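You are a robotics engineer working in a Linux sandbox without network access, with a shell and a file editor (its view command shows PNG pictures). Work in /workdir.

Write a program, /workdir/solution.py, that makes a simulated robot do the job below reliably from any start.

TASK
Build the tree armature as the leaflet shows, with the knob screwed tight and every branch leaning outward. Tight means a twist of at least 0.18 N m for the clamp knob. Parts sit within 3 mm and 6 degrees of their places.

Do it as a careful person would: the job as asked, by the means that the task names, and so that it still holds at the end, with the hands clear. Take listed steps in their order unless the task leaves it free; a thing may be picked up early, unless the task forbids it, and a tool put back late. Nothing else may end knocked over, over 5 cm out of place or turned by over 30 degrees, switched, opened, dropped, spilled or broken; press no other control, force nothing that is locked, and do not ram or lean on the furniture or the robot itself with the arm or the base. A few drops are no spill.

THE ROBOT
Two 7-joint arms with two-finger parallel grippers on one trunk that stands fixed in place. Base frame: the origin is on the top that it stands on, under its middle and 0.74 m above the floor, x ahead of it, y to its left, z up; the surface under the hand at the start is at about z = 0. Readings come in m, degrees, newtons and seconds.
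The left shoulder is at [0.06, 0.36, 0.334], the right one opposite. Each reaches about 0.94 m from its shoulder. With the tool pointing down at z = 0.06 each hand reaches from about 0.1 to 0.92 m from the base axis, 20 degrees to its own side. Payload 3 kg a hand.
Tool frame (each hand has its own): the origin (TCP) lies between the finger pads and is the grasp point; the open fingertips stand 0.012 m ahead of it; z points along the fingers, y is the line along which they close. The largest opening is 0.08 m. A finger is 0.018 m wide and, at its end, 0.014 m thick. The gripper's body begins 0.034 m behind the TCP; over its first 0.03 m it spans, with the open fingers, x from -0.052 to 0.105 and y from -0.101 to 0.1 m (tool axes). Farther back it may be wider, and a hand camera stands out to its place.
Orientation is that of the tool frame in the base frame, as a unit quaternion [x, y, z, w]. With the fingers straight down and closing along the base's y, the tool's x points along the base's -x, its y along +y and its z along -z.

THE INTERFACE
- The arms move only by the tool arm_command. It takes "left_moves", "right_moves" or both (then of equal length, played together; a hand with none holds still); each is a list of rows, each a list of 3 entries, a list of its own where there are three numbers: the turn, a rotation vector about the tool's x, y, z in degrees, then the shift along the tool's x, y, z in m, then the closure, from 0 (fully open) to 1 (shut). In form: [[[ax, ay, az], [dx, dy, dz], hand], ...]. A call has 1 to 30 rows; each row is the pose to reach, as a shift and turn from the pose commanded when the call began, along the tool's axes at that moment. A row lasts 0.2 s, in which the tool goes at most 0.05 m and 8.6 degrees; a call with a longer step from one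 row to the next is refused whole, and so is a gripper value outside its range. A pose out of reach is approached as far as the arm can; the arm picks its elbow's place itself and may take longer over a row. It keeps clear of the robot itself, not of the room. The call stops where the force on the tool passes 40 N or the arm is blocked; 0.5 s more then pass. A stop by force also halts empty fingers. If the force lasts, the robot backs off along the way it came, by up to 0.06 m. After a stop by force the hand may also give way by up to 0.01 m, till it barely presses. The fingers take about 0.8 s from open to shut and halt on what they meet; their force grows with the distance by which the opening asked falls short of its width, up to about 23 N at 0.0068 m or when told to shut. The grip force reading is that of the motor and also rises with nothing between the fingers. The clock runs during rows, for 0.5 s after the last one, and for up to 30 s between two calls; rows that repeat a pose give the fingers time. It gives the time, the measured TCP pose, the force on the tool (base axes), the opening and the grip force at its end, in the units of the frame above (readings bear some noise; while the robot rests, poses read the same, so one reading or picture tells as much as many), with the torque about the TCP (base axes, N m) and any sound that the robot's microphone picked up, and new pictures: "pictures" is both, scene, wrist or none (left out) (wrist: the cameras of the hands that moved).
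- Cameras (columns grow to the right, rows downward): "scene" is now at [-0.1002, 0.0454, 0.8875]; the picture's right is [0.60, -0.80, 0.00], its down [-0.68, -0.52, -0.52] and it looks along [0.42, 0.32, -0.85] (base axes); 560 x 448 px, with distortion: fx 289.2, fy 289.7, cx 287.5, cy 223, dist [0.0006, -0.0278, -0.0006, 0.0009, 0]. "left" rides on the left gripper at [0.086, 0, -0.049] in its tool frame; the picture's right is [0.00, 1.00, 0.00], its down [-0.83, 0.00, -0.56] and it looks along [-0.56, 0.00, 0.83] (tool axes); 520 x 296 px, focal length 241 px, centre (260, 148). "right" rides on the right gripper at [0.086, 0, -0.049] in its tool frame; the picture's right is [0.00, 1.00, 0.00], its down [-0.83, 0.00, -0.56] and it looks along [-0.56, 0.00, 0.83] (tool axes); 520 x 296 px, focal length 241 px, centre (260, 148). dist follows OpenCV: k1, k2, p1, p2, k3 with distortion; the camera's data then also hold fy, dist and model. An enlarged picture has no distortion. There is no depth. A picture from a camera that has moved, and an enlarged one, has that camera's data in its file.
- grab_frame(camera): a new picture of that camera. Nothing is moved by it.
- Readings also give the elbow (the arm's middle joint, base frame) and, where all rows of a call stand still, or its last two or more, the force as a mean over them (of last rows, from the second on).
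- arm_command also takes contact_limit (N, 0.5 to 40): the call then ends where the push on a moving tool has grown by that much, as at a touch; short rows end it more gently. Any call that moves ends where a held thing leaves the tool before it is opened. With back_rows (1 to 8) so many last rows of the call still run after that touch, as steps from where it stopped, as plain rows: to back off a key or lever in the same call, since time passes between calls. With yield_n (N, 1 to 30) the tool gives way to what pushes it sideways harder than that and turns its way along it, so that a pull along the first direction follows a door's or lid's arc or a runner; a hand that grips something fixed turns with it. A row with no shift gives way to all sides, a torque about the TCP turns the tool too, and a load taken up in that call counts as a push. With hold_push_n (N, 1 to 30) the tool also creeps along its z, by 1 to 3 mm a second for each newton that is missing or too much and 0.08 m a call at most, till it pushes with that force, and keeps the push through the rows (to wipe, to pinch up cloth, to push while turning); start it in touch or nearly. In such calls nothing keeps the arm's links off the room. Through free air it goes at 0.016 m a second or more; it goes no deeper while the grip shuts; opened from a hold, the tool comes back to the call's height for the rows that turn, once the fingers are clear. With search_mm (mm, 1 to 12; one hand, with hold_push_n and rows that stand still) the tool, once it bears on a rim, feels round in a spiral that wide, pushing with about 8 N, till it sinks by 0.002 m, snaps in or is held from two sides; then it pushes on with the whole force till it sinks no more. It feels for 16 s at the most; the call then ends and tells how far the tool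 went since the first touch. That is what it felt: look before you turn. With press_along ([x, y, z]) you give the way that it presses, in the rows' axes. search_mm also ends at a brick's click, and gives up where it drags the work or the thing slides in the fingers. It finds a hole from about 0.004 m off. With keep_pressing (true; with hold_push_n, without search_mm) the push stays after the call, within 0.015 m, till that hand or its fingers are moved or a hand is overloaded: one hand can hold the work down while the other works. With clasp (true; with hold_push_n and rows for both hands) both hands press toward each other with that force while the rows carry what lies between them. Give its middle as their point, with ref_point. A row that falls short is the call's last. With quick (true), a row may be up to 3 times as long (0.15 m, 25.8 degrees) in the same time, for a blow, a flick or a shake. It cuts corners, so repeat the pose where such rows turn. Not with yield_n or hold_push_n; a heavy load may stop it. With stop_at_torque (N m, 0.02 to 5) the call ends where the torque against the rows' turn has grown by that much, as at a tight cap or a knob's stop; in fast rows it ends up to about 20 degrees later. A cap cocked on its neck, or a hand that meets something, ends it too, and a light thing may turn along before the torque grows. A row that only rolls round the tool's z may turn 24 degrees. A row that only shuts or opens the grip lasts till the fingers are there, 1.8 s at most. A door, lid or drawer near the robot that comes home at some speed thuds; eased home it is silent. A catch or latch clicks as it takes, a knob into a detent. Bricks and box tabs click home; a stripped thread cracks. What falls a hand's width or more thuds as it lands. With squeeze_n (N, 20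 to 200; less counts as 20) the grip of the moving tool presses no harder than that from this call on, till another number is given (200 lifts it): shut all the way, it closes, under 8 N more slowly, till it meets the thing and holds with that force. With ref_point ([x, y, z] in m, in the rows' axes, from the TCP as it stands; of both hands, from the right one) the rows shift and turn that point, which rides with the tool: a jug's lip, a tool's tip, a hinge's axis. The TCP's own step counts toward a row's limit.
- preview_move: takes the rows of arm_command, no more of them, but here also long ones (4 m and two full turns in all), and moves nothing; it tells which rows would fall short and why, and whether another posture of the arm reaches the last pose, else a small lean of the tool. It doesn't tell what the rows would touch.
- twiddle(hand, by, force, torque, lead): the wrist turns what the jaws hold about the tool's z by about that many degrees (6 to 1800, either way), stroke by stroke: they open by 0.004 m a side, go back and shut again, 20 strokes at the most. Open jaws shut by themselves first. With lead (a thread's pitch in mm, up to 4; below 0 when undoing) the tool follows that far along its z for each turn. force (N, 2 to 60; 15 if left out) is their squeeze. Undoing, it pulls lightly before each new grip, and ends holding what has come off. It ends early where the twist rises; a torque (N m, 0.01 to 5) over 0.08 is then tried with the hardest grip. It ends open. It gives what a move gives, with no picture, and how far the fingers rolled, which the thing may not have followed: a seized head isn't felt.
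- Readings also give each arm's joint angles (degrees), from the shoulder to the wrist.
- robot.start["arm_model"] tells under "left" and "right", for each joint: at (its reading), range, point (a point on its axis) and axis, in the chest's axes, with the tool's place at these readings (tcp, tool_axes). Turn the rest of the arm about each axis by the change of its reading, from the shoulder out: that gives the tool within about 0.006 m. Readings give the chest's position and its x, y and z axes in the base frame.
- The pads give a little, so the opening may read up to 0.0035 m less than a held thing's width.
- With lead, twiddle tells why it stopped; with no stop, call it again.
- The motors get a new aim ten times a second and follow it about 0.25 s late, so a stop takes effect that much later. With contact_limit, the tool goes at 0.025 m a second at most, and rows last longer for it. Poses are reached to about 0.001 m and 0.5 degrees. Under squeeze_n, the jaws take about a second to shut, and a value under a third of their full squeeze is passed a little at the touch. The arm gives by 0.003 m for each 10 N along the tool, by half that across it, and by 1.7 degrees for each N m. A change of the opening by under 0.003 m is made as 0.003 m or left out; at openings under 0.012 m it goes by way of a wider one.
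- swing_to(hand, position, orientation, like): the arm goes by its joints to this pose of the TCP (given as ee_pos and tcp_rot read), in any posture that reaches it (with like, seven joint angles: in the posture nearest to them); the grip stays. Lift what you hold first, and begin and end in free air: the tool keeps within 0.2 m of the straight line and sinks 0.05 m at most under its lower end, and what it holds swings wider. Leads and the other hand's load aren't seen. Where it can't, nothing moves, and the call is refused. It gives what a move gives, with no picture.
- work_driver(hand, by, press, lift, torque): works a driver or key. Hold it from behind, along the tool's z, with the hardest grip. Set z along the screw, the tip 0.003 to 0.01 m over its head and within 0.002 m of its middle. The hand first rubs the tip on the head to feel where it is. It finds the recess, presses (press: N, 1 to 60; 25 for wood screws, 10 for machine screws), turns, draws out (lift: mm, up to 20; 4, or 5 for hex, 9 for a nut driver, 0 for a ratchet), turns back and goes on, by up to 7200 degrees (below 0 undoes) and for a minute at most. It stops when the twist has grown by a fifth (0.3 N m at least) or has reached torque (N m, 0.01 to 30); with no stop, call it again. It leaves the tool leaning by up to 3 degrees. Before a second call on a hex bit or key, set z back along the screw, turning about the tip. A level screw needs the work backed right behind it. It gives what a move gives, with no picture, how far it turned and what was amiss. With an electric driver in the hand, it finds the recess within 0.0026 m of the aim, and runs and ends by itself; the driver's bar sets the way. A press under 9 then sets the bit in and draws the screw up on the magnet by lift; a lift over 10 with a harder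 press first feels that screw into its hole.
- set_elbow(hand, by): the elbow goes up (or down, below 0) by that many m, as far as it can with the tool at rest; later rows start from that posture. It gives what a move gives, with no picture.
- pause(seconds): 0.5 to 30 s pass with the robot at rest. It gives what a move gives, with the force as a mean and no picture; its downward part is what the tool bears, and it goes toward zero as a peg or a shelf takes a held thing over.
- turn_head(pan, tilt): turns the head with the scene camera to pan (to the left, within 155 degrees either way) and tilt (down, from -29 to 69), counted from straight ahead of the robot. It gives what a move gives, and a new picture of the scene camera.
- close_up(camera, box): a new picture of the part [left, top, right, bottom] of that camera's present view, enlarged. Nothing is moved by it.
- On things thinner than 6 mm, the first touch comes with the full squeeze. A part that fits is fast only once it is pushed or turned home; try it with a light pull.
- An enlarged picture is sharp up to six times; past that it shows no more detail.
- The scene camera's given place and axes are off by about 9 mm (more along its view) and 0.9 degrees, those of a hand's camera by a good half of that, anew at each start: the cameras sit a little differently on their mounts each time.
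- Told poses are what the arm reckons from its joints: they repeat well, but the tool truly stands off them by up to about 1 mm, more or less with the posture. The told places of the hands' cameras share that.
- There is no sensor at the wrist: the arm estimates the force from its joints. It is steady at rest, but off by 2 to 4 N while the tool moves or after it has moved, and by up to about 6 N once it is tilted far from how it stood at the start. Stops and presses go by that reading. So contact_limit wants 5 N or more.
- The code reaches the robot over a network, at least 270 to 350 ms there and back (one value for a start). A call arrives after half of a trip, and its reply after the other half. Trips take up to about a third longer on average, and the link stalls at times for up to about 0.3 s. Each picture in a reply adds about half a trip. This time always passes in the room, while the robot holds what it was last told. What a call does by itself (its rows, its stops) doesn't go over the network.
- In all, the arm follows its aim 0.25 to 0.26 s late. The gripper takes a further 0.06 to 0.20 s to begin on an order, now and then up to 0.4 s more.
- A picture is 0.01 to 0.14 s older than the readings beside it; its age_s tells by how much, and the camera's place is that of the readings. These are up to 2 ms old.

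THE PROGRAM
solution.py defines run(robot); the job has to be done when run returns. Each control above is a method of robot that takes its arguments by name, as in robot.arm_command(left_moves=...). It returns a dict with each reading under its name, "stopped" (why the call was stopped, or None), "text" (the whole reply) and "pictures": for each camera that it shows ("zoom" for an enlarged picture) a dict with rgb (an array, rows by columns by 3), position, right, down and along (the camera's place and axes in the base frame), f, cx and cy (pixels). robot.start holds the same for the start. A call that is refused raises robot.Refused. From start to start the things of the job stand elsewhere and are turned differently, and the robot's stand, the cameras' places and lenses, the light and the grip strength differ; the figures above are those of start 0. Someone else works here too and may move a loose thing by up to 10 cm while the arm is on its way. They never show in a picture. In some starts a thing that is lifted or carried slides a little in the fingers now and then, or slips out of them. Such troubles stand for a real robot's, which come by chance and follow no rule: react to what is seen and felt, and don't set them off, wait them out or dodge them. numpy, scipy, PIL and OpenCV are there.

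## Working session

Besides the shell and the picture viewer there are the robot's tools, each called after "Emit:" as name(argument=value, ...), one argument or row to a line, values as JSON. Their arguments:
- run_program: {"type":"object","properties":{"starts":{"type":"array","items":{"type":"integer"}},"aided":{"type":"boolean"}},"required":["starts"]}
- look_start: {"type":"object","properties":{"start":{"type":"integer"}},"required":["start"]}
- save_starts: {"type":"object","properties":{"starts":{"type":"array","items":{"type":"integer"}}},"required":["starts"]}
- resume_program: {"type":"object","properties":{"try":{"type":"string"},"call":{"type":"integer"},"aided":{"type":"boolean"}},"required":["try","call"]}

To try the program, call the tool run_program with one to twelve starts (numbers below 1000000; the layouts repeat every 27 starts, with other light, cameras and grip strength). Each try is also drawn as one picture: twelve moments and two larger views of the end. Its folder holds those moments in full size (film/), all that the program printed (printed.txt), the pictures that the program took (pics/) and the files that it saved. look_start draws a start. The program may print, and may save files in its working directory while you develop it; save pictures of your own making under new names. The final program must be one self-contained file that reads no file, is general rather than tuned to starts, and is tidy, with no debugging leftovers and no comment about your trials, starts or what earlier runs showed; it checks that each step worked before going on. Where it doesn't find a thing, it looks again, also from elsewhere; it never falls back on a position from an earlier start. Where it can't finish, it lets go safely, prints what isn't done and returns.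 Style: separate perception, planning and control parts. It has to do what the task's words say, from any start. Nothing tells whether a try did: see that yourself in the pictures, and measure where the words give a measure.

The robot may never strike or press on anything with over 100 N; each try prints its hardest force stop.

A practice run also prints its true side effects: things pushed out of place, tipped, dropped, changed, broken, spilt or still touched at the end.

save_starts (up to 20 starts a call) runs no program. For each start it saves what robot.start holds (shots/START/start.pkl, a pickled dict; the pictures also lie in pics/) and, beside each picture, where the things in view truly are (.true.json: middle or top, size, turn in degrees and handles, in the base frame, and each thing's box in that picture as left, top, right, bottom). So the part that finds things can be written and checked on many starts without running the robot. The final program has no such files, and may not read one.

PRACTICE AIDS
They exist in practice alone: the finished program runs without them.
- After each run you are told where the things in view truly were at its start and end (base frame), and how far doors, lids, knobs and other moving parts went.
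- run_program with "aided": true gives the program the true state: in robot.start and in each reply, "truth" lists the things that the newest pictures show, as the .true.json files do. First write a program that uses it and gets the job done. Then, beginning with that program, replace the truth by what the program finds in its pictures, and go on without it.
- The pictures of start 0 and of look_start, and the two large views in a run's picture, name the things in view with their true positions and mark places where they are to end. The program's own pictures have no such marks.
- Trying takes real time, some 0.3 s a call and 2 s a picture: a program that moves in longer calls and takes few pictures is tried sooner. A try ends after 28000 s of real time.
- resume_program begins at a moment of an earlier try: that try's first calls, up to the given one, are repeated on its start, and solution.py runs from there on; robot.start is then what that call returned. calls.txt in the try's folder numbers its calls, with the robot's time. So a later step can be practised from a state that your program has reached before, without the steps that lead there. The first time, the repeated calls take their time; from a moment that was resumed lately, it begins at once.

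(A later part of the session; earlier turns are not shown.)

```bash
cd /workdir; cat src/c_perception.py src/c2_scene.py
```

```text
# ---------------------------------------------------------------- perception

ON_TABLE = np.array([1, 1, 0, 0, 0, 1.0])
STANDING_SLACK = np.array([3, 3, 1, 0.1, 0.1, 3])
FALLEN_SLACK = np.array([3, 3, 5, 6, 6, 4.0])
SEATED_SLACK = np.array([0.7, 0.7, 0.8, 1.5, 1.5, 2.5])
POST_SLACK = np.array([0.4, 0.4, 0.4, 1.2, 1.2, 1.2])
HELD_SLACK = np.array([1.5, 0.8, 2, 0.7, 2.5, 2])
SURE = 0.55
MAP_CELL = 3
MAP_X, MAP_Y = np.meshgrid(np.arange(0, 750, MAP_CELL), np.arange(-300, 870, MAP_CELL))


def edge_maps(image):
    """Edge strength from 0 to 1, in one map for each of eight directions of the normal."""
    dx, dy = (cv2.Sobel(image, cv2.CV_32F, i, 1 - i, scale=1 / 8) for i in (1, 0))
    xx, xy, yy = (cv2.GaussianBlur(p.sum(2), (0, 0), 1) for p in (dx * dx, dx * dy, dy * dy))
    angles = np.arange(8, dtype=np.float32)[:, None, None] * np.pi / 4
    across = np.sqrt(np.maximum((xx - yy) * np.cos(angles) + 2 * xy * np.sin(angles), 0))
    return across / (across + 0.04 + 0.3 * np.sqrt(xx + yy))


def edge_channel(normals):
    return np.round(np.arctan2(normals[:, 1], normals[:, 0]) / np.pi * 8).astype(int) % 8


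class Camera:
    """A hand's camera: its pose on the tool, its lens, and the table's colour as it sees it."""

    def __init__(self, picture, tool):
        axes = Rotation.from_matrix(np.c_[picture['right'], picture['down'], picture['along']]).as_matrix()
        self.mount = inverse(tool) @ frame(1000 * np.array(picture['position']), axes)
        self.f, self.centre = picture['f'], np.array([picture['cx'], picture['cy']])
        self.size = np.array(picture['rgb'].shape[1::-1])
        self.white = None

    def box(self, tool, points):
        """The part of the picture to enlarge so that it shows the points, or all of it."""
        middle, half = self.size / 2, self.size / 2
        if points is not None:
            local = apply(inverse(tool @ self.mount), points)
            pixels = np.clip(local[:, :2] / np.maximum(local[:, 2:], 1) * self.f + self.centre, 0, self.size)
            half = half * np.clip(((np.ptp(pixels, axis=0) + 30) / self.size).max(), 0.3, 1)
            middle = np.clip((pixels.min(0) + pixels.max(0)) / 2, half, self.size - half)
        return [int(round(value)) for value in (*(middle - half), *(middle + half))]


class View:
    """One picture, with the pose of the tool that carried the camera."""

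    def __init__(self, picture, camera, tool, opening):
        self.camera, self.tool = camera, tool
        self.f, self.centre = picture['f'], np.array([picture['cx'], picture['cy']]) - 0.5
        self.image = cv2.GaussianBlur(np.log(picture['rgb'].astype(np.float32) + 10), (0, 0), 0.8)
        self.size = np.array(self.image.shape[1::-1])
        self.fingers = Thing('fingers', Kind(make_fingers(opening)), None, tool)
        self.grain = np.median(np.linalg.norm(np.diff(self.image, axis=1), axis=2))
        self.edges = edge_maps(self.image)

    @property
    def pose(self):
        return self.tool @ self.camera.mount

    def project(self, points):
        local = apply(inverse(self.pose), points)
        return local[..., :2] / np.maximum(local[..., 2:], 1) * self.f + self.centre

    def covers(self, pixels, border=3):
        return ((pixels > border) & (pixels < self.size - 1 - border)).all(-1)

    def scale(self, point):
        """Pixels per mm at a point."""
        return self.f / max(apply(inverse(self.pose), point)[2], 30)

    def colour(self, name):
        """Where the picture shows a colour, judged against the table."""
        red, green, blue = np.moveaxis(self.image - self.camera.white, 2, 0)
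        warm, yellow = red - green, green - blue
        if name == 'dark':
            around = cv2.morphologyEx(green, cv2.MORPH_CLOSE, np.ones((51, 51)))
            return (green < around - 0.5) & (green < -0.55) & (np.abs(warm) < 0.12) & (yellow < 0.1)
        return {'green': warm < -0.15,
                'yellow': (yellow > 0.42) & (warm > 0),
                'brown': (warm > 0.13) & (yellow > 0.13) & (yellow < 2.2 * warm),
                'wood': (warm > 0.02) & (yellow > 0.09) & (yellow > 1.55 * warm) & (yellow < 0.5)}[name]

    def clear(self, things=(), height=0):
        """Where neither the fingers nor these things hide what lies at a height."""
        mask = np.ones(self.size[::-1], np.uint8)
        for thing in [self.fingers, *things]:
            for solid in thing.shape.solids:
                corners = apply(thing.pose, solid)
                if corners[:, 2].max() > height - 3:
                    pixels = self.project(np.maximum(corners, (-np.inf, -np.inf, height)))
                    hull = cv2.convexHull(np.clip(pixels, -3000, 3000).round().astype(np.int32))
                    cv2.fillConvexPoly(mask, hull, 0)
                    cv2.polylines(mask, [hull], True, 0, 24 if thing is self.fingers else 3)
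        return mask

    def sample(self, picture, points):
        """A picture's values at a grid of points in the room."""
        return cv2.remap(picture.astype(np.float32), self.project(points).astype(np.float32), None, cv2.INTER_LINEAR)

    def weight(self, points, things):
        """How well the view shows a level grid of points: the steeper the better."""
        steep = unit(self.pose[:3, 3] - points)[..., 2] ** 3
        return steep * self.sample(self.clear(things, points[0, 0, 2]), points)


def table_colour(views):
    return np.median(np.vstack([view.image[view.clear() > 0] for view in views]), axis=0)


def visible_samples(view, shape, pose, others):
    """The shape's edge samples that the view shows: their points and directions."""
    eye = view.pose[:3, 3]
    points, directions, _, _, probes = np.moveaxis(shape.samples, 1, 0)
    seen = shape.shown_to(apply(inverse(pose), eye)) & view.covers(view.project(apply(pose, points)))
    sight = apply(pose, shape.middle) - eye
    for thing in [view.fingers, *others]:
        nearest = eye + sight * np.clip((thing.middle - eye) @ sight / (sight @ sight), 0, 1)
        if np.linalg.norm(thing.middle - nearest) < thing.shape.radius + shape.radius:
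            back = inverse(thing.pose)
            seen[seen] = ~thing.shape.hides(apply(back @ pose, probes[seen]), apply(back, eye))
    return points[seen], directions[seen]


def linearise(view, pose, samples, pivot):
    """Pixels and edge normals of samples, and how the pixels move with a nudge of the pivot."""
    points, directions = apply(pose, samples[0]), samples[1] @ pose[:3, :3].T
    pixels = view.project(points)
    normals = unit(view.project(points + 0.1 * directions) - pixels)[:, ::-1] * (1, -1)
    axes, arms = pivot[:3, :3].T, points - pivot[:3, 3]
    moves = [*axes, *(np.radians(np.cross(axis, arms)) for axis in axes)]
    return pixels, normals, np.stack([(view.project(points + 0.01 * m) - pixels) / 0.01 for m in moves], -1)


def nearest_edges(view, pixels, normals, spread, length):
    """Offset (pixels) and strength of the likeliest edge of that length along each normal."""
    offsets = np.arange(-np.ceil(2.5 * spread) - 2, np.ceil(2.5 * spread) + 2.1, 0.5)
    profile = 0
    for side in np.linspace(-length / 2, length / 2, 5):
        at = (pixels + side * normals[:, ::-1] * (1, -1))[:, None] + offsets[:, None] * normals[:, None]
        profile = profile + cv2.remap(view.image, at.astype(np.float32), None, cv2.INTER_CUBIC,
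                                      borderMode=cv2.BORDER_REPLICATE) / 5
    slope, offsets = np.linalg.norm(profile[:, 2:] - profile[:, :-2], axis=2), offsets[2:-2]
    before, here, after = slope[:, :-2], slope[:, 1:-1], slope[:, 2:]
    height = np.maximum(here - view.grain, 0)
    strength = ((here >= before) & (here > after)) * height / (height + 0.04)
    best = np.arange(len(pixels)), (strength * np.exp(-0.5 * (offsets / spread) ** 2)).argmax(1)
    fine = 0.25 * (before - after)[best] / np.minimum((before - 2 * here + after)[best], -1e-9)
    return offsets[best[1]] + np.clip(fine, -0.3, 0.3), strength[best]


def edge_equations(view, pose, samples, pivot, spread):
    """Weighted linear equations for the nudge that lays the samples on the picture's edges."""
    pixels, normals, motion = linearise(view, pose, samples, pivot)
    scale = view.scale(apply(pose, samples[0].mean(0)))
    spread *= max(1, 0.25 * scale)
    offsets, strength = nearest_edges(view, pixels, normals, spread, max(4, 1.8 * scale))
    weight = strength / (1 + (offsets / spread) ** 2) / np.hypot(spread, 0.2 * scale)
    support = np.clip(4 * strength - 0.4, 0, 1) * (np.abs(offsets) < 0.8 + 0.15 * scale)
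    return np.einsum('ni,nij->nj', normals, motion) * weight[:, None], offsets * weight, support


def coarse_search(view, pose, samples, pivot, slack):
    """The nudge, within the slack, that lays the most samples on edges of their direction."""
    every = 1 + len(samples[0]) // 160
    pixels, normals, motion = linearise(view, pose, (samples[0][::every], samples[1][::every]), pivot)
    _, sizes, ways = np.linalg.svd((motion * slack).reshape(-1, 6) / np.sqrt(len(pixels)), full_matrices=False)
    cell = max(1.5, np.prod(5 * np.maximum(sizes[:3], 1)) ** (1 / 3) / 19)
    ticks = [np.arange(-int(2.5 * s / cell), int(2.5 * s / cell) + 1) * cell / max(s, 1e-6) for s in sizes[:3]]
    grid = np.stack(np.meshgrid(*ticks), -1).reshape(-1, 3)
    grid = grid[(grid ** 2).sum(1) < 7.5]
    steps = grid @ ways[:3] * slack
    moved = (pixels + (steps @ motion.reshape(-1, 6).T).reshape(len(steps), -1, 2)).round().astype(int)
    moved = np.clip(moved, 0, view.size - 1)
    maps = view.edges
    if cell > 2:
        maps = np.array([cv2.GaussianBlur(m, (0, 0), 0.4 * cell) for m in maps])
    scores = maps[edge_channel(normals), moved[..., 1], moved[..., 0]].mean(1) * (1 - 0.015 * (grid ** 2).sum(1))
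    return steps[scores.argmax()], cell


class Match:
    """A fitted pose, the share of its edge samples that the picture bears out, and their number."""

    def __init__(self, pose, support=0.0, count=0):
        self.pose, self.support, self.count = pose, support, count


def fit(views, shape, guess, slack, others=(), pivot=None):
    """Fits a shape to pictures. The slack is the guess's likely error in the pivot's axes."""
    pivot = frame(guess[:3, 3]) if pivot is None else pivot
    slack = np.maximum(slack, 1e-3)
    local, total = inverse(pivot) @ guess, np.zeros(6)
    for spread in (None, 2.0, 1.5, 1.2, 1.0, 1.0):
        moved = pivot @ nudge(total)
        if spread in (None, 2.0, 1.2):
            shown = {view: visible_samples(view, shape, moved @ local, others) for view in views}
            shown = {view: samples for view, samples in shown.items() if len(samples[0]) >= 12}
            if not shown:
                return Match(guess)
        if spread is None:
            best = max(shown, key=lambda view: len(shown[view][0]))
            total, cell = coarse_search(best, guess, shown[best], pivot, slack)
            continue
        equations = [edge_equations(view, moved @ local, samples, frame(moved[:3, 3], pivot[:3, :3]),
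                                    max(spread, 0.6 * cell)) for view, samples in shown.items()]
        rows, offsets, support = map(np.concatenate, zip(*equations))
        cell /= 2
        total = total + np.linalg.solve(rows.T @ rows + np.diag(slack ** -2), rows.T @ offsets - total / slack ** 2)
    return Match(pivot @ nudge(total) @ local, support.mean(), len(offsets))


def adjust(sightings, things):
    """Refines the cameras' mounts and the poses of things on the table, all together.

    A sighting is a view, a thing and its match in that view.
    """
    cameras = list(dict.fromkeys(view.camera for view, _, _ in sightings))
    unknowns = cameras + list(dict.fromkeys(thing for _, thing, _ in sightings))
    slack = np.concatenate([(5, 5, 5, 0.6, 0.6, 0.6) if u in cameras else 20 * ON_TABLE + 0.01 for u in unknowns])
    total = np.zeros(len(slack))
    seen = [inverse(view.pose) @ match.pose for view, _, match in sightings]
    samples = [visible_samples(view, thing.shape, match.pose, [t for t in things if t is not thing])
               for view, thing, match in sightings]
    for spread in (None, None, 2.0, 1.5, 1.2, 1.0, 1.0):
        normal, right = np.diag(slack ** -2), -total / slack ** 2
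        for (view, thing, _), local, points in zip(sightings, seen, samples):
            if spread is None:
                pixels, normals, motion = linearise(view, thing.pose, points, thing.pose)
                offsets = ((view.project(apply(view.pose @ local, points[0])) - pixels) * normals).sum(1) / 3
                rows = np.einsum('ni,nij->nj', normals, motion) / 3
            else:
                rows, offsets, _ = edge_equations(view, thing.pose, points, thing.pose, spread)
            between = inverse(thing.pose) @ view.pose
            carry = np.array([difference(np.eye(4), between @ nudge(-0.01 * e) @ inverse(between))
                              for e in np.eye(6)]).T / 0.01
            rows = np.hstack([rows @ carry, rows])
            at = np.concatenate([6 * unknowns.index(u) + np.arange(6) for u in (view.camera, thing)])
            normal[np.ix_(at, at)] += rows.T @ rows
            right[at] += rows.T @ offsets
        step = np.linalg.solve(normal, right)
        total += step
        for unknown, change in zip(unknowns, step.reshape(-1, 6)):
            if unknown in cameras:
                unknown.mount = unknown.mount @ nudge(change)
            else:
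                unknown.pose = unknown.pose @ nudge(change)


def top_view(views, colour, height, others):
    """A map of the table: which share of the views show the colour at that height."""
    points = np.dstack([MAP_X, MAP_Y, np.full(MAP_X.shape, height)])
    weights = np.array([view.weight(points, others) for view in views])
    return (weights * [view.sample(view.colour(colour), points) for view in views]).sum(0) / (weights.sum(0) + 0.02)


def peaks(found, count, least, apart):
    """The best of rows (score, x, y, yaw) that lie apart, as scores and poses."""
    poses = []
    while len(poses) < count and len(found) and found[:, 0].max() > least:
        score, x, y, yaw = found[found[:, 0].argmax()]
        poses.append((score, shift(x, y) @ turn(Z, yaw)))
        found = found[np.hypot(found[:, 1] - x, found[:, 2] - y) > apart]
    return poses


def spot(views, kind, others, count):
    """The likeliest poses of a kind of thing on the table, by its coloured pattern."""
    points = np.vstack([kind.inside, kind.outside])
    weights = np.r_[[1 / len(kind.inside)] * len(kind.inside), [-1 / len(kind.outside)] * len(kind.outside)]
    heights, layer = np.unique(points[:, 2].round(), return_inverse=True)
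    maps = np.array([top_view(views, kind.colour, height, others) for height in heights])
    size = np.linalg.norm(points[:, :2], axis=1).max()
    stride = 1 + int(size / 70)
    cells = stride * np.argwhere(maps[layer[0], ::stride, ::stride] > 0.3)
    found = []
    for yaw in np.arange(0, max(kind.symmetry, 1), min(15, 500 / size)):
        offsets = np.round(apply(turn(Z, yaw), points)[:, 1::-1] / MAP_CELL).astype(int)
        at = np.clip((cells - offsets[0])[:, None] + offsets, 0, np.array(MAP_X.shape) - 1)
        scores = maps[layer, at[..., 0], at[..., 1]] @ weights
        found.append(np.c_[scores, (cells - offsets[0])[:, ::-1] * MAP_CELL + (MAP_X[0, 0], MAP_Y[0, 0]),
                           np.full(len(cells), yaw)])
    return peaks(np.vstack(found), count, 0.25, 0.7 * size)


def outline_maps(views, height, others):
    """Maps of the edges on the table at a height, twice as fine as the colour maps."""
    xs, ys = (cv2.resize(grid.astype(np.float32), None, fx=2, fy=2) for grid in (MAP_X, MAP_Y))
    points = np.dstack([xs, ys, np.full(xs.shape, height)])
    weights = [cv2.erode(view.weight(points, others), np.ones((3, 3))) for view in views]
    maps = sum(edge_maps(view.sample(view.image, points)) * weight for view, weight in zip(views, weights))
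    return np.array([cv2.GaussianBlur(m, (0, 0), 0.8) for m in maps / (sum(weights) + 0.05)], np.float32)


def spot_outline(views, shape, rest, near, others):
    """The likeliest poses of a shape that lies in a given way, by its edges from above."""
    rest = shift(*-apply(rest, shape.middle)[:2]) @ rest
    samples = shape.samples[shape.shown_to(apply(inverse(rest), 2000 * Z))]
    samples = samples[::1 + len(samples) // 80]
    margin = int(2 * shape.radius / MAP_CELL) + 2
    maps = outline_maps(views, np.median(apply(rest, samples[:, 0])[:, 2]), others)
    maps, (rows, columns) = np.pad(maps, [(0, 0), (margin, margin), (margin, margin)]), MAP_X.shape
    yaws, scores = np.arange(0, 360, 5), []
    for yaw in yaws:
        pose = turn(Z, yaw) @ rest
        cells = np.round(2 * apply(pose, samples[:, 0])[:, :2] / MAP_CELL + 0.5).astype(int) + margin
        channels = edge_channel(np.cross(samples[:, 1] @ pose[:3, :3].T, Z))
        scores.append(sum(maps[channel, row::2, column::2][:rows, :columns]
                          for channel, (column, row) in zip(channels, cells)) / len(samples))
    worth = np.max(scores, 0) / (1 + np.hypot(MAP_X - near[0], MAP_Y - near[1]) / 1000)
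    found = np.dstack([worth, MAP_X, MAP_Y, yaws[np.argmax(scores, 0)]]).reshape(-1, 4)
    return [(score, pose @ rest) for score, pose in peaks(found, 2, 0.1, 12)]


def best_fit(view, kind, guess, slack, others):
    """Fits a thing on the table; where its outline hides its turn, every turn is tried."""
    pivot = frame(apply(guess, kind.shape.middle))
    if (kind not in RINGS and kind is not SPACER) or lean(guess) > 45:
        return fit([view], kind.shape, guess, slack, others, pivot)
    slack = np.r_[slack[:5], 6]
    matches = [fit([view], kind.shape, guess @ turn(Z, angle), slack, others, pivot) for angle in range(0, 90, 15)]
    return max(matches, key=lambda match: match.support)


def sightings_of(views, thing, slack, others, most):
    """Fits a thing in the views that show it best, and gives the sightings and their support."""
    def merit(view):
        shown = len(visible_samples(view, thing.shape, thing.pose, others)[0])
        return shown * view.scale(thing.middle) * unit(view.pose[:3, 3] - thing.middle)[2]

    merits = np.array([merit(view) for view in views])
    chosen = [views[i] for i in np.argsort(-merits)[:most] if merits[i] > 0.2 * merits.max()]
    sightings = [(view, thing, best_fit(view, thing.kind, thing.pose, slack, others)) for view in chosen]
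    sightings.sort(key=lambda sighting: -sighting[2].support)
    support = np.mean([match.support for _, _, match in sightings[:2]] or 0)
    return [s for s in sightings if s[2].support > 0.4 and distance(s[2].pose, sightings[0][2].pose) < 25], support


class Scene:
    """The things of the job, and where they are believed to be."""

    def __init__(self):
        self.board, self.holder = Thing('board', BOARD), Thing('holder', HOLDER)
        self.leaflet, self.spacer, self.knob = Thing('leaflet', LEAFLET), Thing('spacer', SPACER), Thing('knob', KNOB)
        self.rings = [Thing(f'{size} ring', kind) for size, kind in zip(('large', 'medium', 'small'), RINGS)]
        self.lower_hub, self.upper_hub = Thing('four-way hub', FOUR_WAY_HUB), Thing('two-way hub', TWO_WAY_HUB)
        self.post = Thing('post', POST, self.holder, shift(116.3, -8.5, 5))
        slots = [shift(38 * i - 120, -9, 5) @ turn(Z, 90) @ turn(Y, 3) for i in range(6)]
        self.long_branches = [Thing('long branch', LONG_BRANCH, self.holder, slot) for slot in slots[:4]]
        self.short_branches = [Thing('short branch', SHORT_BRANCH, self.holder, slot) for slot in slots[4:]]
        self.small_parts = [*self.rings, self.lower_hub, self.upper_hub, self.spacer, self.knob]
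        self.things = [self.board, self.leaflet, self.holder, *self.small_parts, self.post,
                       *self.long_branches, *self.short_branches]

    def known(self, *without):
        return [thing for thing in self.things if thing.pose is not None and thing not in without]

    def missing(self):
        return [thing for thing in self.things if thing.local is None]

    def group(self, base):
        """A thing with all that it carries: the members, and their joint shape."""
        members, shape = [thing for thing in self.things if thing.rides_on(base)], Shape()
        for member in members:
            shape.join(member.shape, inverse(base.pose) @ member.pose)
        return members, shape

    def identify(self, views, thing, least, error=3, most=4):
        """Finds a missing thing on the table, apart from the known ones. Gives its sightings, if any."""
        best, best_worth, others = [], 0, self.known(thing)
        free = [(score, pose) for score, pose in spot(views, thing.kind, others, 12)
                if all(other.gap([pose[:3, 3] + 8 * Z])[0] > 6 for other in others)]
        for score, pose in free[:4]:
            if score + 1 > best_worth:
                thing.pose = pose
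                sightings, support = sightings_of(views, thing, error * ON_TABLE, self.known(thing), most)
                if support > least and score + support > best_worth:
                    best, best_worth = sightings, score + support
        thing.pose = best[0][2].pose if best else None
        if best and any(other.carrier is thing for other in self.things):
            self.orient(views, thing)
            best, _ = sightings_of(views, thing, ON_TABLE, self.known(thing), most)
        return best

    def orient(self, views, base):
        """Tells by what a thing carries which way round it stands."""
        members, shape = self.group(base)
        matches = [fit(views, shape, pose, (6, 2, 0, 0, 0, 1), self.known(*members), pose)
                   for pose in (base.pose @ turn(Z, angle) for angle in range(0, 360, base.kind.symmetry))]
        base.pose = max(matches, key=lambda match: match.support).pose

    def recover(self, views, part, least):
        """Finds a part that has fallen or been moved, however and on whatever it lies."""
        others, kind, near = self.known(), part.kind, part.missed_at[0][:3, 3]
        guesses = part.likely + part.missed_at
        for rest, ground in itertools.product(kind.rests, (0, 22)):
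            guesses += [pose for _, pose in spot_outline(views, kind.shape, raised(rest, ground), near, others)]
        if kind.colour:
            guesses += [pose @ turn(Z, angle) for _, pose in spot(views, kind, others, 2) for angle in (0, 30, 60)]
        for pose in guesses:
            for slack in (FALLEN_SLACK, FALLEN_SLACK / 2):
                match = fit(views, kind.shape, pose, slack, others, frame(apply(pose, kind.shape.middle)))
                pose = match.pose
            worth = match.support - 0.1 * sum(distance(pose, missed) < 8 for missed in part.missed_at)
            worth -= max(np.linalg.norm((pose[:3, 3] - near)[:2]) - 200, 0) / 2000
            if worth > least and match.count > 0.6 * len(kind.shape.samples):
                part.pose, least = pose, worth

    def calibrate(self, views):
        """Finds all things in views from all round, and corrects the cameras' mounts by them."""
        for camera in {view.camera for view in views}:
            camera.white = table_colour([view for view in views if view.camera is camera])
        sightings = self.identify(views, self.board, 0.4, error=6, most=8)
        if sightings:
            adjust(sightings, [self.board])
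            sightings, _ = sightings_of(views, self.board, 2 * ON_TABLE, [], 8)
        sightings += self.find(views, 0.4)
        sure = [sighting for sighting in sightings if sighting[1] is not self.leaflet]
        if sure:
            adjust(sure, self.known())

    def find(self, views, least):
        """Looks for the missing things, and gives the sightings of those that stand as at first."""
        sightings = []
        for thing in self.missing():
            if not thing.missed_at or thing in (self.board, self.holder):
                sightings += self.identify(views, thing, least)
            elif len(views) > 1:
                self.recover(views, thing, least)
        return sightings

    def shows(self, view, thing):
        return len(visible_samples(view, thing.shape, thing.pose, self.known(thing))[0]) >= 30

    def refit(self, view, thing, slack, pivot=None, whole=False):
        """Corrects a thing's pose from a view, and tells whether the view bears it out."""
        members, shape = self.group(thing) if whole else ([thing], thing.shape)
        others, best = self.known(*members), Match(None, SURE - 0.05)
        for widening in (1, 2, 4):
            if thing.carrier is None and not whole:
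                match = best_fit(view, thing.kind, thing.pose, widening * slack, others)
            else:
                match = fit([view], shape, thing.pose, widening * slack, others, pivot)
            if match.support > best.support + 0.05:
                best = match
            if best.support > 0.75:
                break
        if best.pose is not None:
            thing.pose = best.pose
        return best.pose is not None

    def verify(self, view, thing):
        """Refits a thing with the freedom that its way of standing leaves it."""
        if thing.carrier is None:
            settled = thing.kind.settled(thing.pose)
            if settled is None:
                return self.refit(view, thing, FALLEN_SLACK / 2)
            thing.pose = settled
            return self.refit(view, thing, STANDING_SLACK, whole=thing is self.holder)
        if thing is self.post:
            return self.refit(view, thing, POST_SLACK, thing.pose @ shift(z=20), whole=True)
        return self.refit(view, thing, SEATED_SLACK)
```

```bash
cd /workdir; cat src/d1_kinematics.py src/d2_planner.py
```

```text
# ------------------------------------------------------------------ planning

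def angle_about(axis, u, v):
    """The angle that turns u towards v about the axis."""
    return np.arctan2(np.cross(u, v) @ axis, (u * v).sum(-1) - (u @ axis) * (v @ axis))


def two_angles(a, b, u, v, branch):
    """Angles about a and b such that turning u about b, then about a, gives v."""
    ab, normal = a @ b, np.cross(a, b)
    middle = (((v @ a) - ab * (u @ b))[:, None] * a + ((u @ b) - ab * (v @ a))[:, None] * b) / (1 - ab ** 2)
    with np.errstate(invalid='ignore'):
        middle += (branch * np.sqrt((u * u).sum(-1) - (middle * middle).sum(-1)))[:, None] * unit(normal)
    return angle_about(a, middle, v), angle_about(b, u, middle)


def rotate(rotations, vectors):
    return (rotations @ vectors[..., None])[..., 0]


class Kinematics:
    """An arm with a ball shoulder and crossing wrist axes. Joint angles are in degrees."""

    def __init__(self, start, side):
        model = start['arm_model'][side]
        chest = frame(1000 * np.array(start['chest position']), np.array(start['chest axes']).T)
        axes = Rotation.from_matrix(np.array(model['tool_axes']).T).as_matrix()
        self.rest = np.array(model['at'], float)
        self.low, self.high = np.array(model['range'], float).T
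        self.points = apply(chest, 1000 * np.array(model['point']))
        self.axes = unit(np.array(model['axis']) @ chest[:3, :3].T)
        self.tool = chest @ frame(1000 * np.array(model['tcp']), axes)
        self.shoulder = self.points[0]

    def forward(self, postures):
        """Joint points (n, 7, 3) and tool poses (n, 4, 4) of several postures."""
        angles = np.radians(np.atleast_2d(postures) - self.rest)
        poses = np.tile(np.eye(4), (len(angles), 1, 1))
        joints = []
        for axis, point, angle in zip(self.axes, self.points, angles.T):
            joints.append(poses[:, :3, :3] @ point + poses[:, :3, 3])
            poses[:, :3, :3] = poses[:, :3, :3] @ spin(axis, angle)
            poses[:, :3, 3] = joints[-1] - poses[:, :3, :3] @ point
        return np.stack(joints, 1), poses @ self.tool

    def postures(self, goal):
        """All postures that reach a tool pose, swept over the angle of the last joint."""
        a, (shoulder, _, _, elbow, wrist, _, flange) = self.axes, self.points
        rolls = np.radians(np.arange(self.low[6], self.high[6], 2.0) - self.rest[6])
        q7, wrist_side, shoulder_side = (g.ravel() for g in np.meshgrid(rolls, (1, -1), (1, -1)))
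        change = goal @ inverse(self.tool)
        whole = change[:3, :3] @ spin(a[6], -q7)
        reach = apply(change, flange) + whole @ (wrist - flange) - shoulder
        fore, upper = wrist - elbow, shoulder - elbow
        lengths = np.linalg.norm(fore), np.linalg.norm(upper)
        with np.errstate(invalid='ignore'):
            bend = np.arccos((fore @ fore + upper @ upper - (reach * reach).sum(-1)) / (2 * np.prod(lengths)))
        folded = angle_about(a[3], fore, upper)
        q4 = folded - np.sign(folded) * bend
        back = rotate(whole.transpose(0, 2, 1), -reach)
        q5, q6 = two_angles(a[4], a[5], back, spin(a[3], -q4) @ upper - fore, wrist_side)
        ball = whole @ (spin(a[3], q4) @ spin(a[4], q5) @ spin(a[5], q6)).transpose(0, 2, 1)
        q1, q2 = two_angles(a[0], a[1], np.tile(a[2], (len(q7), 1)), ball @ a[2], shoulder_side)
        last = (spin(a[0], q1) @ spin(a[1], q2)).transpose(0, 2, 1) @ ball
        q3 = angle_about(a[2], a[1], last @ a[1])
        found = np.degrees(np.c_[q1, q2, q3, q4, q5, q6, q7]) + self.rest
        found = (found - self.low) % 360 + self.low
        return found[((found > self.low + 2) & (found < self.high - 2)).all(1)]

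    def strain(self, postures):
        """How awkward postures are: near a joint's limit, twisted, or with the arm stretched."""
        margin = np.minimum(postures - self.low, self.high - postures)
        margin[:, 3] = np.minimum(2 * margin[:, 3], postures[:, 3] - 30)
        twist = (postures[:, 2] / 90) ** 2 + (postures[:, 4] / 70) ** 2
        return 2 * np.maximum(24 / np.maximum(margin, 0.5) - 1, 0).sum(1) + twist

    def roll_axis(self, tool):
        """The axis of the last joint, with the tool in this pose."""
        return (tool @ inverse(self.tool))[:3, :3] @ self.axes[6]


TILTS = (0, 15, -15, 30, -30, 45, 60)
HOVER = 80
TRAVEL_HEIGHT = 305
LINK_RADIUS = 75
TABLE = Thing('table', Kind(Shape()), None, np.eye(4))
HEAD_POLE = np.array([(0, 0, z, 70) for z in range(0, 900, 80)])
HAND_BODY = np.array([*((x, y, -45, 11) for x in (-11, 11) for y in range(-90, 91, 12)),
                      *((0, y, z, 25) for y in range(-78, 79, 26) for z in (-65, -90)),
                      (87, 0, -49, 19), (55, 0, -75, 12), (-37, 0, -63, 16), (-37, 0, -80, 16),
                      (0, 0, -135, 50), (0, 0, -200, 55)])
FINGER = ((4, 8), (10, 8), (4, 0), (10, 0), (11, -8), (4, -12), (15, -16), (19, -24), (6, -24), (22, -30))


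def placed(pose, balls):
    return np.c_[apply(pose, balls[:, :3]), balls[:, 3]]


def hand_balls(tool, opening):
    """Balls (centre and radius) that fill a gripper with its fingers, camera and wrist."""
    fingers = [(x, side * (opening / 2 + out), z, 4) for side in (1, -1) for out, z in FINGER for x in (-5, 5)]
    return placed(tool, np.vstack([fingers, HAND_BODY]))


def link_balls(kinematics, postures):
    """Balls along the upper arm and the forearm, for each posture."""
    joints = kinematics.forward(postures)[0]
    spans = [(0, 3, 0.5), (0, 3, 1), (3, 4, 0.25), (3, 4, 0.5), (3, 4, 0.75), (3, 4, 1)]
    centres = np.stack([joints[:, a] + (joints[:, b] - joints[:, a]) * share for a, b, share in spans], 1)
    return np.dstack([centres, np.full(centres.shape[:2], LINK_RADIUS)])


def base_balls(kinematics):
    x, y, z = kinematics.shoulder
    return np.array([(x, y, 50, 95), (x, y, 130, 78), (x, y, 220, 85), (x, y, z, 130)])


def ball_gaps(balls, others):
    """How far each ball is from the nearest of the other balls."""
    return (np.linalg.norm(balls[:, None, :3] - others[:, :3], axis=2) - others[:, 3]).min(1) - balls[:, 3]


def thing_gaps(balls, things):
    """How far each ball is from the nearest of the things."""
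    gaps = np.full(len(balls), np.inf)
    for thing in things:
        near = np.linalg.norm(balls[:, :3] - thing.middle, axis=1) < thing.shape.radius + balls[:, 3] + 30
        if near.any():
            gaps[near] = np.minimum(gaps[near], thing.gap(balls[near, :3]))
    return gaps - balls[:, 3]


def lowest(balls):
    return (balls[:, 2] - balls[:, 3]).min()


def crowding(gap, wanted):
    return np.where(gap > 0, 4 * np.maximum(1 - gap / wanted, 0) ** 2, np.inf)


def table_grid(xs, ys):
    return level(np.array(list(itertools.product(xs, ys))), 0.0)


def outline_of(points):
    return cv2.convexHull(np.array(points, np.float32)[:, :2].round(1))[:, 0].astype(float)


def footprint(thing):
    """Points along a thing's outline, just above the table."""
    hull = outline_of(thing.corners)
    sides = [np.linspace(a, b, int(np.linalg.norm(b - a) / 12) + 2) for a, b in zip(hull, np.roll(hull, 1, 0))]
    return level(np.vstack(sides), 8)


def turned(seat, step, span=360):
    return [turn(Z, angle) @ seat for angle in range(0, span, step)]


class Step:
    """A part's way onto its carrier.

    `seats` are its possible final poses in the carrier's frame. It can first touch at
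    `entry` above the seat, is sighted from `view` above that and let go at `release`.
    """

    def __init__(self, part, carrier, seats, entry, view, release=0):
        self.part, self.carrier, self.seats = part, carrier, seats
        self.entry, self.hover, self.release = entry, entry + view, release

    def pose(self, seat, height):
        return self.carrier.pose @ raised(seat, height)

    def is_done(self):
        """Whether the part sits in a seat. Its turn counts only where the square fit leaves a choice."""
        errors = (inverse(self.pose(seat, 0)) @ self.part.pose for seat in self.seats)
        return any(np.linalg.norm(error[:3, 3]) < 3 and lean(error) < 6
                   and (self.part.kind.symmetry <= 90 or abs(heading(error)) < 20) for error in errors)

    def landings(self):
        """Where the part may end if it slips over its place: in a seat, or caught on the post's shoulder."""
        seats = self.seats[:4]
        if self.carrier.kind is POST:
            seats += turned(shift(z=141), 15, self.part.kind.symmetry)
        return [self.carrier.pose @ seat for seat in seats]


def assembly_steps(scene):
    """The leaflet's steps in their order. Each is worked out once the one before it is done."""
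    def onto_post(part, height, seats=None):
        release = max(0, 127 - height - part.kind.grips[0].pose[2, 3])
        return Step(part, scene.post, seats or turned(shift(z=height), 90), 153 - height, 50, release)

    yield Step(scene.post, scene.board, turned(shift(z=25), 90), 20, 30)
    for ring, height in zip(scene.rings, (24, 40, 56)):
        yield onto_post(ring, height)
    yield onto_post(scene.lower_hub, 72)
    yield onto_post(scene.spacer, 92)
    crosswise = [seat for seat in turned(shift(z=122), 90) if abs((scene.post.pose @ seat)[1, 0]) > 0.7]
    yield onto_post(scene.upper_hub, 122, crosswise)
    yield Step(scene.knob, scene.post, turned(shift(z=149.4), 30), 3.6, 40)
    for branches, hub, radius in ((scene.long_branches, scene.lower_hub, 43),
                                  (scene.short_branches, scene.upper_hub, 26)):
        for branch, angle in zip(branches, (0, 180, 90, 270)):
            yield Step(branch, hub, [turn(Z, angle) @ shift(radius, 0, 3)], 17, 30)


class Route:
    """A hand's way down to a goal: from a lookout at the travelling height by way of a hover."""

    def __init__(self, hand, goal=None, hover=None):
        self.hand, self.goal, self.hover = hand, goal, hover
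        self.cost, self.lookout, self.posture, self.grip = np.inf, None, None, None


class Planner:
    """Chooses hands, grips and postures that are within reach and clear of everything."""

    def __init__(self, scene, hands):
        self.scene, self.hands, self.failed, self.fence = scene, hands, [], (-np.inf, np.inf)
        self.parking, self.surroundings = {}, {hand: HEAD_POLE for hand in hands}
        for hand in hands:
            x, y, _ = hand.kinematics.shoulder
            self.parking[hand] = self.station(hand, pointing_down(x + 290, y + (280 if y > 0 else 30), 340, 180))
        for hand, other in itertools.permutations(hands):
            parked = self.parking[other]
            self.surroundings[hand] = np.vstack([HEAD_POLE, base_balls(other.kinematics), hand_balls(parked.goal, 80),
                                                 link_balls(other.kinematics, parked.posture)[0]])

    def fence_in(self):
        """Notes the strip of table that the job's things take up; beside it stand other things."""
        across = np.concatenate([thing.corners[:, 1] for thing in self.scene.known()])
        self.fence = across.min() - 40, across.max() + 40

    def aloof(self, position):
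        """The position moved out to a distance from the shoulders that leaves the arms room."""
        for hand in self.hands:
            outward = (position - hand.kinematics.shoulder) * (1, 1, 0)
            position = position + unit(outward) * max(0, 320 - np.linalg.norm(outward))
        return position

    def lookout(self, hand, pose, posture, hang):
        """The pose from which a hand travels: high up, with the wrist turned away from its limits."""
        arm, hang = hand.kinematics, max(hang, pose[2, 3] - lowest(hand_balls(pose, 80)))
        position = self.aloof(np.r_[pose[:2, 3], max(pose[2, 3], TRAVEL_HEIGHT + hang)])
        easing = np.clip(posture[6], arm.low[6] + 60, arm.high[6] - 60) - posture[6]
        return frame(position) @ turn(Z, easing * arm.roll_axis(pose)[2]) @ frame(rotation=pose[:3, :3])

    def stance(self, hand, pose, opening, things, before=None):
        """The cost of a tool pose, and the best posture for it that is akin to the one before."""
        arm, robot, balls = hand.kinematics, self.surroundings[hand], hand_balls(pose, opening)
        cost = 2.5 * crowding(ball_gaps(balls, np.vstack([robot, base_balls(arm)])).min(), 30)
        cost += crowding(thing_gaps(balls, things).min(), 10)
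        if np.isinf(cost) or lowest(balls) < 1 or not len(postures := arm.postures(pose)):
            return np.inf, None
        across = balls[balls[:, 2] < 150, 1]
        cost += (np.abs(across - np.clip(across, *self.fence)).max(initial=0) / 40) ** 2
        strain = arm.strain(postures) + (0 if before is None else (((postures - before) / 150) ** 2).sum(1))
        order = strain.argsort()[:30]
        links = link_balls(arm, postures[order]).reshape(-1, 4)
        gaps = np.minimum(ball_gaps(links, robot), thing_gaps(links, things)).reshape(len(order), -1).min(1)
        strain = strain[order] + crowding(gaps, 40)
        return cost + strain.min() / 2, postures[order[strain.argmin()]]

    def route(self, hand, goal, hover, opening, part=None, hang=0):
        """Rates the way to a tool pose and picks the posture to begin it with."""
        route, things = Route(hand, goal, hover), self.scene.known(part)
        total = sum(10 for failed in self.failed if failed.hand is hand
                    and np.abs(difference(failed.goal, goal)).max() < 10)

        def way():
            yield from (goal, hover)
            route.lookout = self.lookout(hand, hover, route.posture, hang)
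            yield from (hover @ nudge(difference(hover, route.lookout) / 2), route.lookout)

        for pose in way():
            cost, route.posture = self.stance(hand, pose, opening, things, route.posture)
            total += cost
            if np.isinf(total):
                break
        route.cost = float(total)
        return route

    def station(self, hand, pose):
        return self.route(hand, pose, pose, 80, hand.load)

    def reluctance(self, hand):
        """The price of using a hand that is parked or loaded."""
        return 2 * hand.is_near(self.parking[hand].goal) + 8 * (hand.load is not None)

    def overlooking(self, point, yaw):
        """The best route to a pose from which a camera looks down on a point from one side."""
        pose = pointing_down(*point[:2], TRAVEL_HEIGHT + 15, yaw) @ shift(x=50) @ turn(Y, 15)
        pose[:3, 3] = self.aloof(np.minimum(pose[:3, 3], (520, np.inf, np.inf)))
        routes = [self.station(hand, pose) for hand in self.hands]
        return min(routes, key=lambda route: route.cost + self.reluctance(route.hand))

    def placing(self, hand, grip, step):
        """The best seat for a part that is held by this grip, and the route to it."""
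        routes = [self.route(hand, step.pose(seat, step.release) @ grip.pose, step.pose(seat, step.hover) @ grip.pose,
                             grip.opening, step.part, grip.pose[2, 3]) for seat in step.seats]
        return min(zip(step.seats, routes), key=lambda pair: pair[1].cost, default=(None, Route(hand)))

    def picking(self, part, onward, tilts=TILTS):
        """The best route to a grip on a part, or None; `onward` rates what a hand then has to do."""
        grips = [grip.variant(tilt, narrow) for grip in part.kind.grips for tilt in tilts for narrow in (False, True)]
        best, least = None, np.inf
        for grip, hand in itertools.product(sorted(grips, key=lambda grip: grip.cost), self.hands):
            goal = part.pose @ grip.pose
            hover = raised(goal, HOVER)
            cost = grip.cost + (0 if hand.is_near(hover) else 1.5)
            if cost > least or lean(goal) < 115 or thing_gaps(placed(goal, HAND_BODY), [part]).min() < 0:
                continue
            route = self.route(hand, goal, hover, grip.opening, part)
            route.grip, cost = grip, cost + route.cost
            if cost < least:
                cost += onward(hand, grip)
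            if cost < least:
                best, least = route, cost
        return best

    def carrying(self, step):
        """Rates a hand and a grip by how well they bring a step's part to its seat."""
        return lambda hand, grip: self.placing(hand, grip, step)[1].cost

    def dragging(self):
        """How to drag the board to where both arms reach it well: its lane, its shift and the
        parts in the way. None if there is nothing to be gained."""
        board, (left, right) = self.scene.board, (hand.kinematics.shoulder for hand in self.hands)
        outlines = {thing: footprint(thing) for thing in self.scene.known(board) if not thing.carrier}
        shifts = table_grid(range(-260, 261, 10), range(-260, 261, 10))
        cramped = 400 - np.linalg.norm((board.pose[:3, 3] + shifts - left)[:, :2], axis=1)
        stretched = np.linalg.norm((board.pose[:3, 3] + shifts - right)[:, :2], axis=1) - 730
        costs = (np.maximum([cramped, stretched], 0) ** 2).sum(0) / 30 ** 2 + (shifts ** 2).sum(1) / 180 ** 2
        best, least = None, costs[len(costs) // 2] - 2
        for cost, offset in sorted(zip(costs, shifts), key=lambda pair: pair[0]):
            if cost > least:
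                break
            swept = Shape().prism(outline_of([*board.corners, *(board.corners + offset)]), 0, 20, edges=())
            lane, in_the_way = Thing('lane', Kind(swept), None, np.eye(4)), []
            for thing, points in outlines.items():
                if lane.gap(points).min() < min(12, board.gap(points).min() - 0.5):
                    in_the_way.append(thing)
                    cost += 1.3 if thing.kind.grips else np.inf
                else:
                    cost += (max(25 - board.gap(points - offset).min(), 0) / 18) ** 2
            if cost < least:
                best, least = (lane, offset, in_the_way), cost
        return best

    def pushing(self, hand, grip, offset):
        """Rates a grip for dragging the board. Along the pads, the socket would slide."""
        board = self.scene.board
        goal = frame(offset) @ board.pose @ grip.pose
        sliding = (unit(offset) @ goal[:3, 0]) ** 2
        return self.route(hand, goal, raised(goal, HOVER), grip.opening, board).cost + 3 * sliding

    def setting_down(self, part, *keep_clear):
        """The step that stands a part on a free place among the job's things."""
        spots = table_grid(range(160, 521, 20), range(0, 721, 20))
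        room = np.min([thing.gap(spots + 8 * Z) for thing in [*self.scene.known(part), *keep_clear]], axis=0)
        room = np.minimum(room - part.shape.radius, 60)
        for hand in self.hands:
            room = np.minimum(room, np.linalg.norm((spots - hand.kinematics.shoulder)[:, :2], axis=1) / 3 - 50)
        worth, seats = room - np.linalg.norm(spots - part.pose[:3, 3], axis=1) / 30, []
        for _ in range(4):
            best = spots[worth.argmax()]
            if room[worth.argmax()] > 15:
                seats += [frame(best) @ seat for seat in turned(turn(Z, heading(part.pose)), 90)]
            worth[np.linalg.norm(spots - best, axis=1) < 120] = -np.inf
        return Step(part, TABLE, seats, 0, HOVER)

    def clearing(self, part):
        """For a part with no usable grip: the step that moves it or a loose neighbour to a free place."""
        loose = [thing for thing in self.scene.small_parts if thing.carrier is None]
        for thing in sorted(loose, key=lambda thing: distance(thing.pose, part.pose)):
            if distance(thing.pose, part.pose) < 160:
                step = self.setting_down(thing, part)
                if self.picking(thing, self.carrying(step)):
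                    return step
        return None
```

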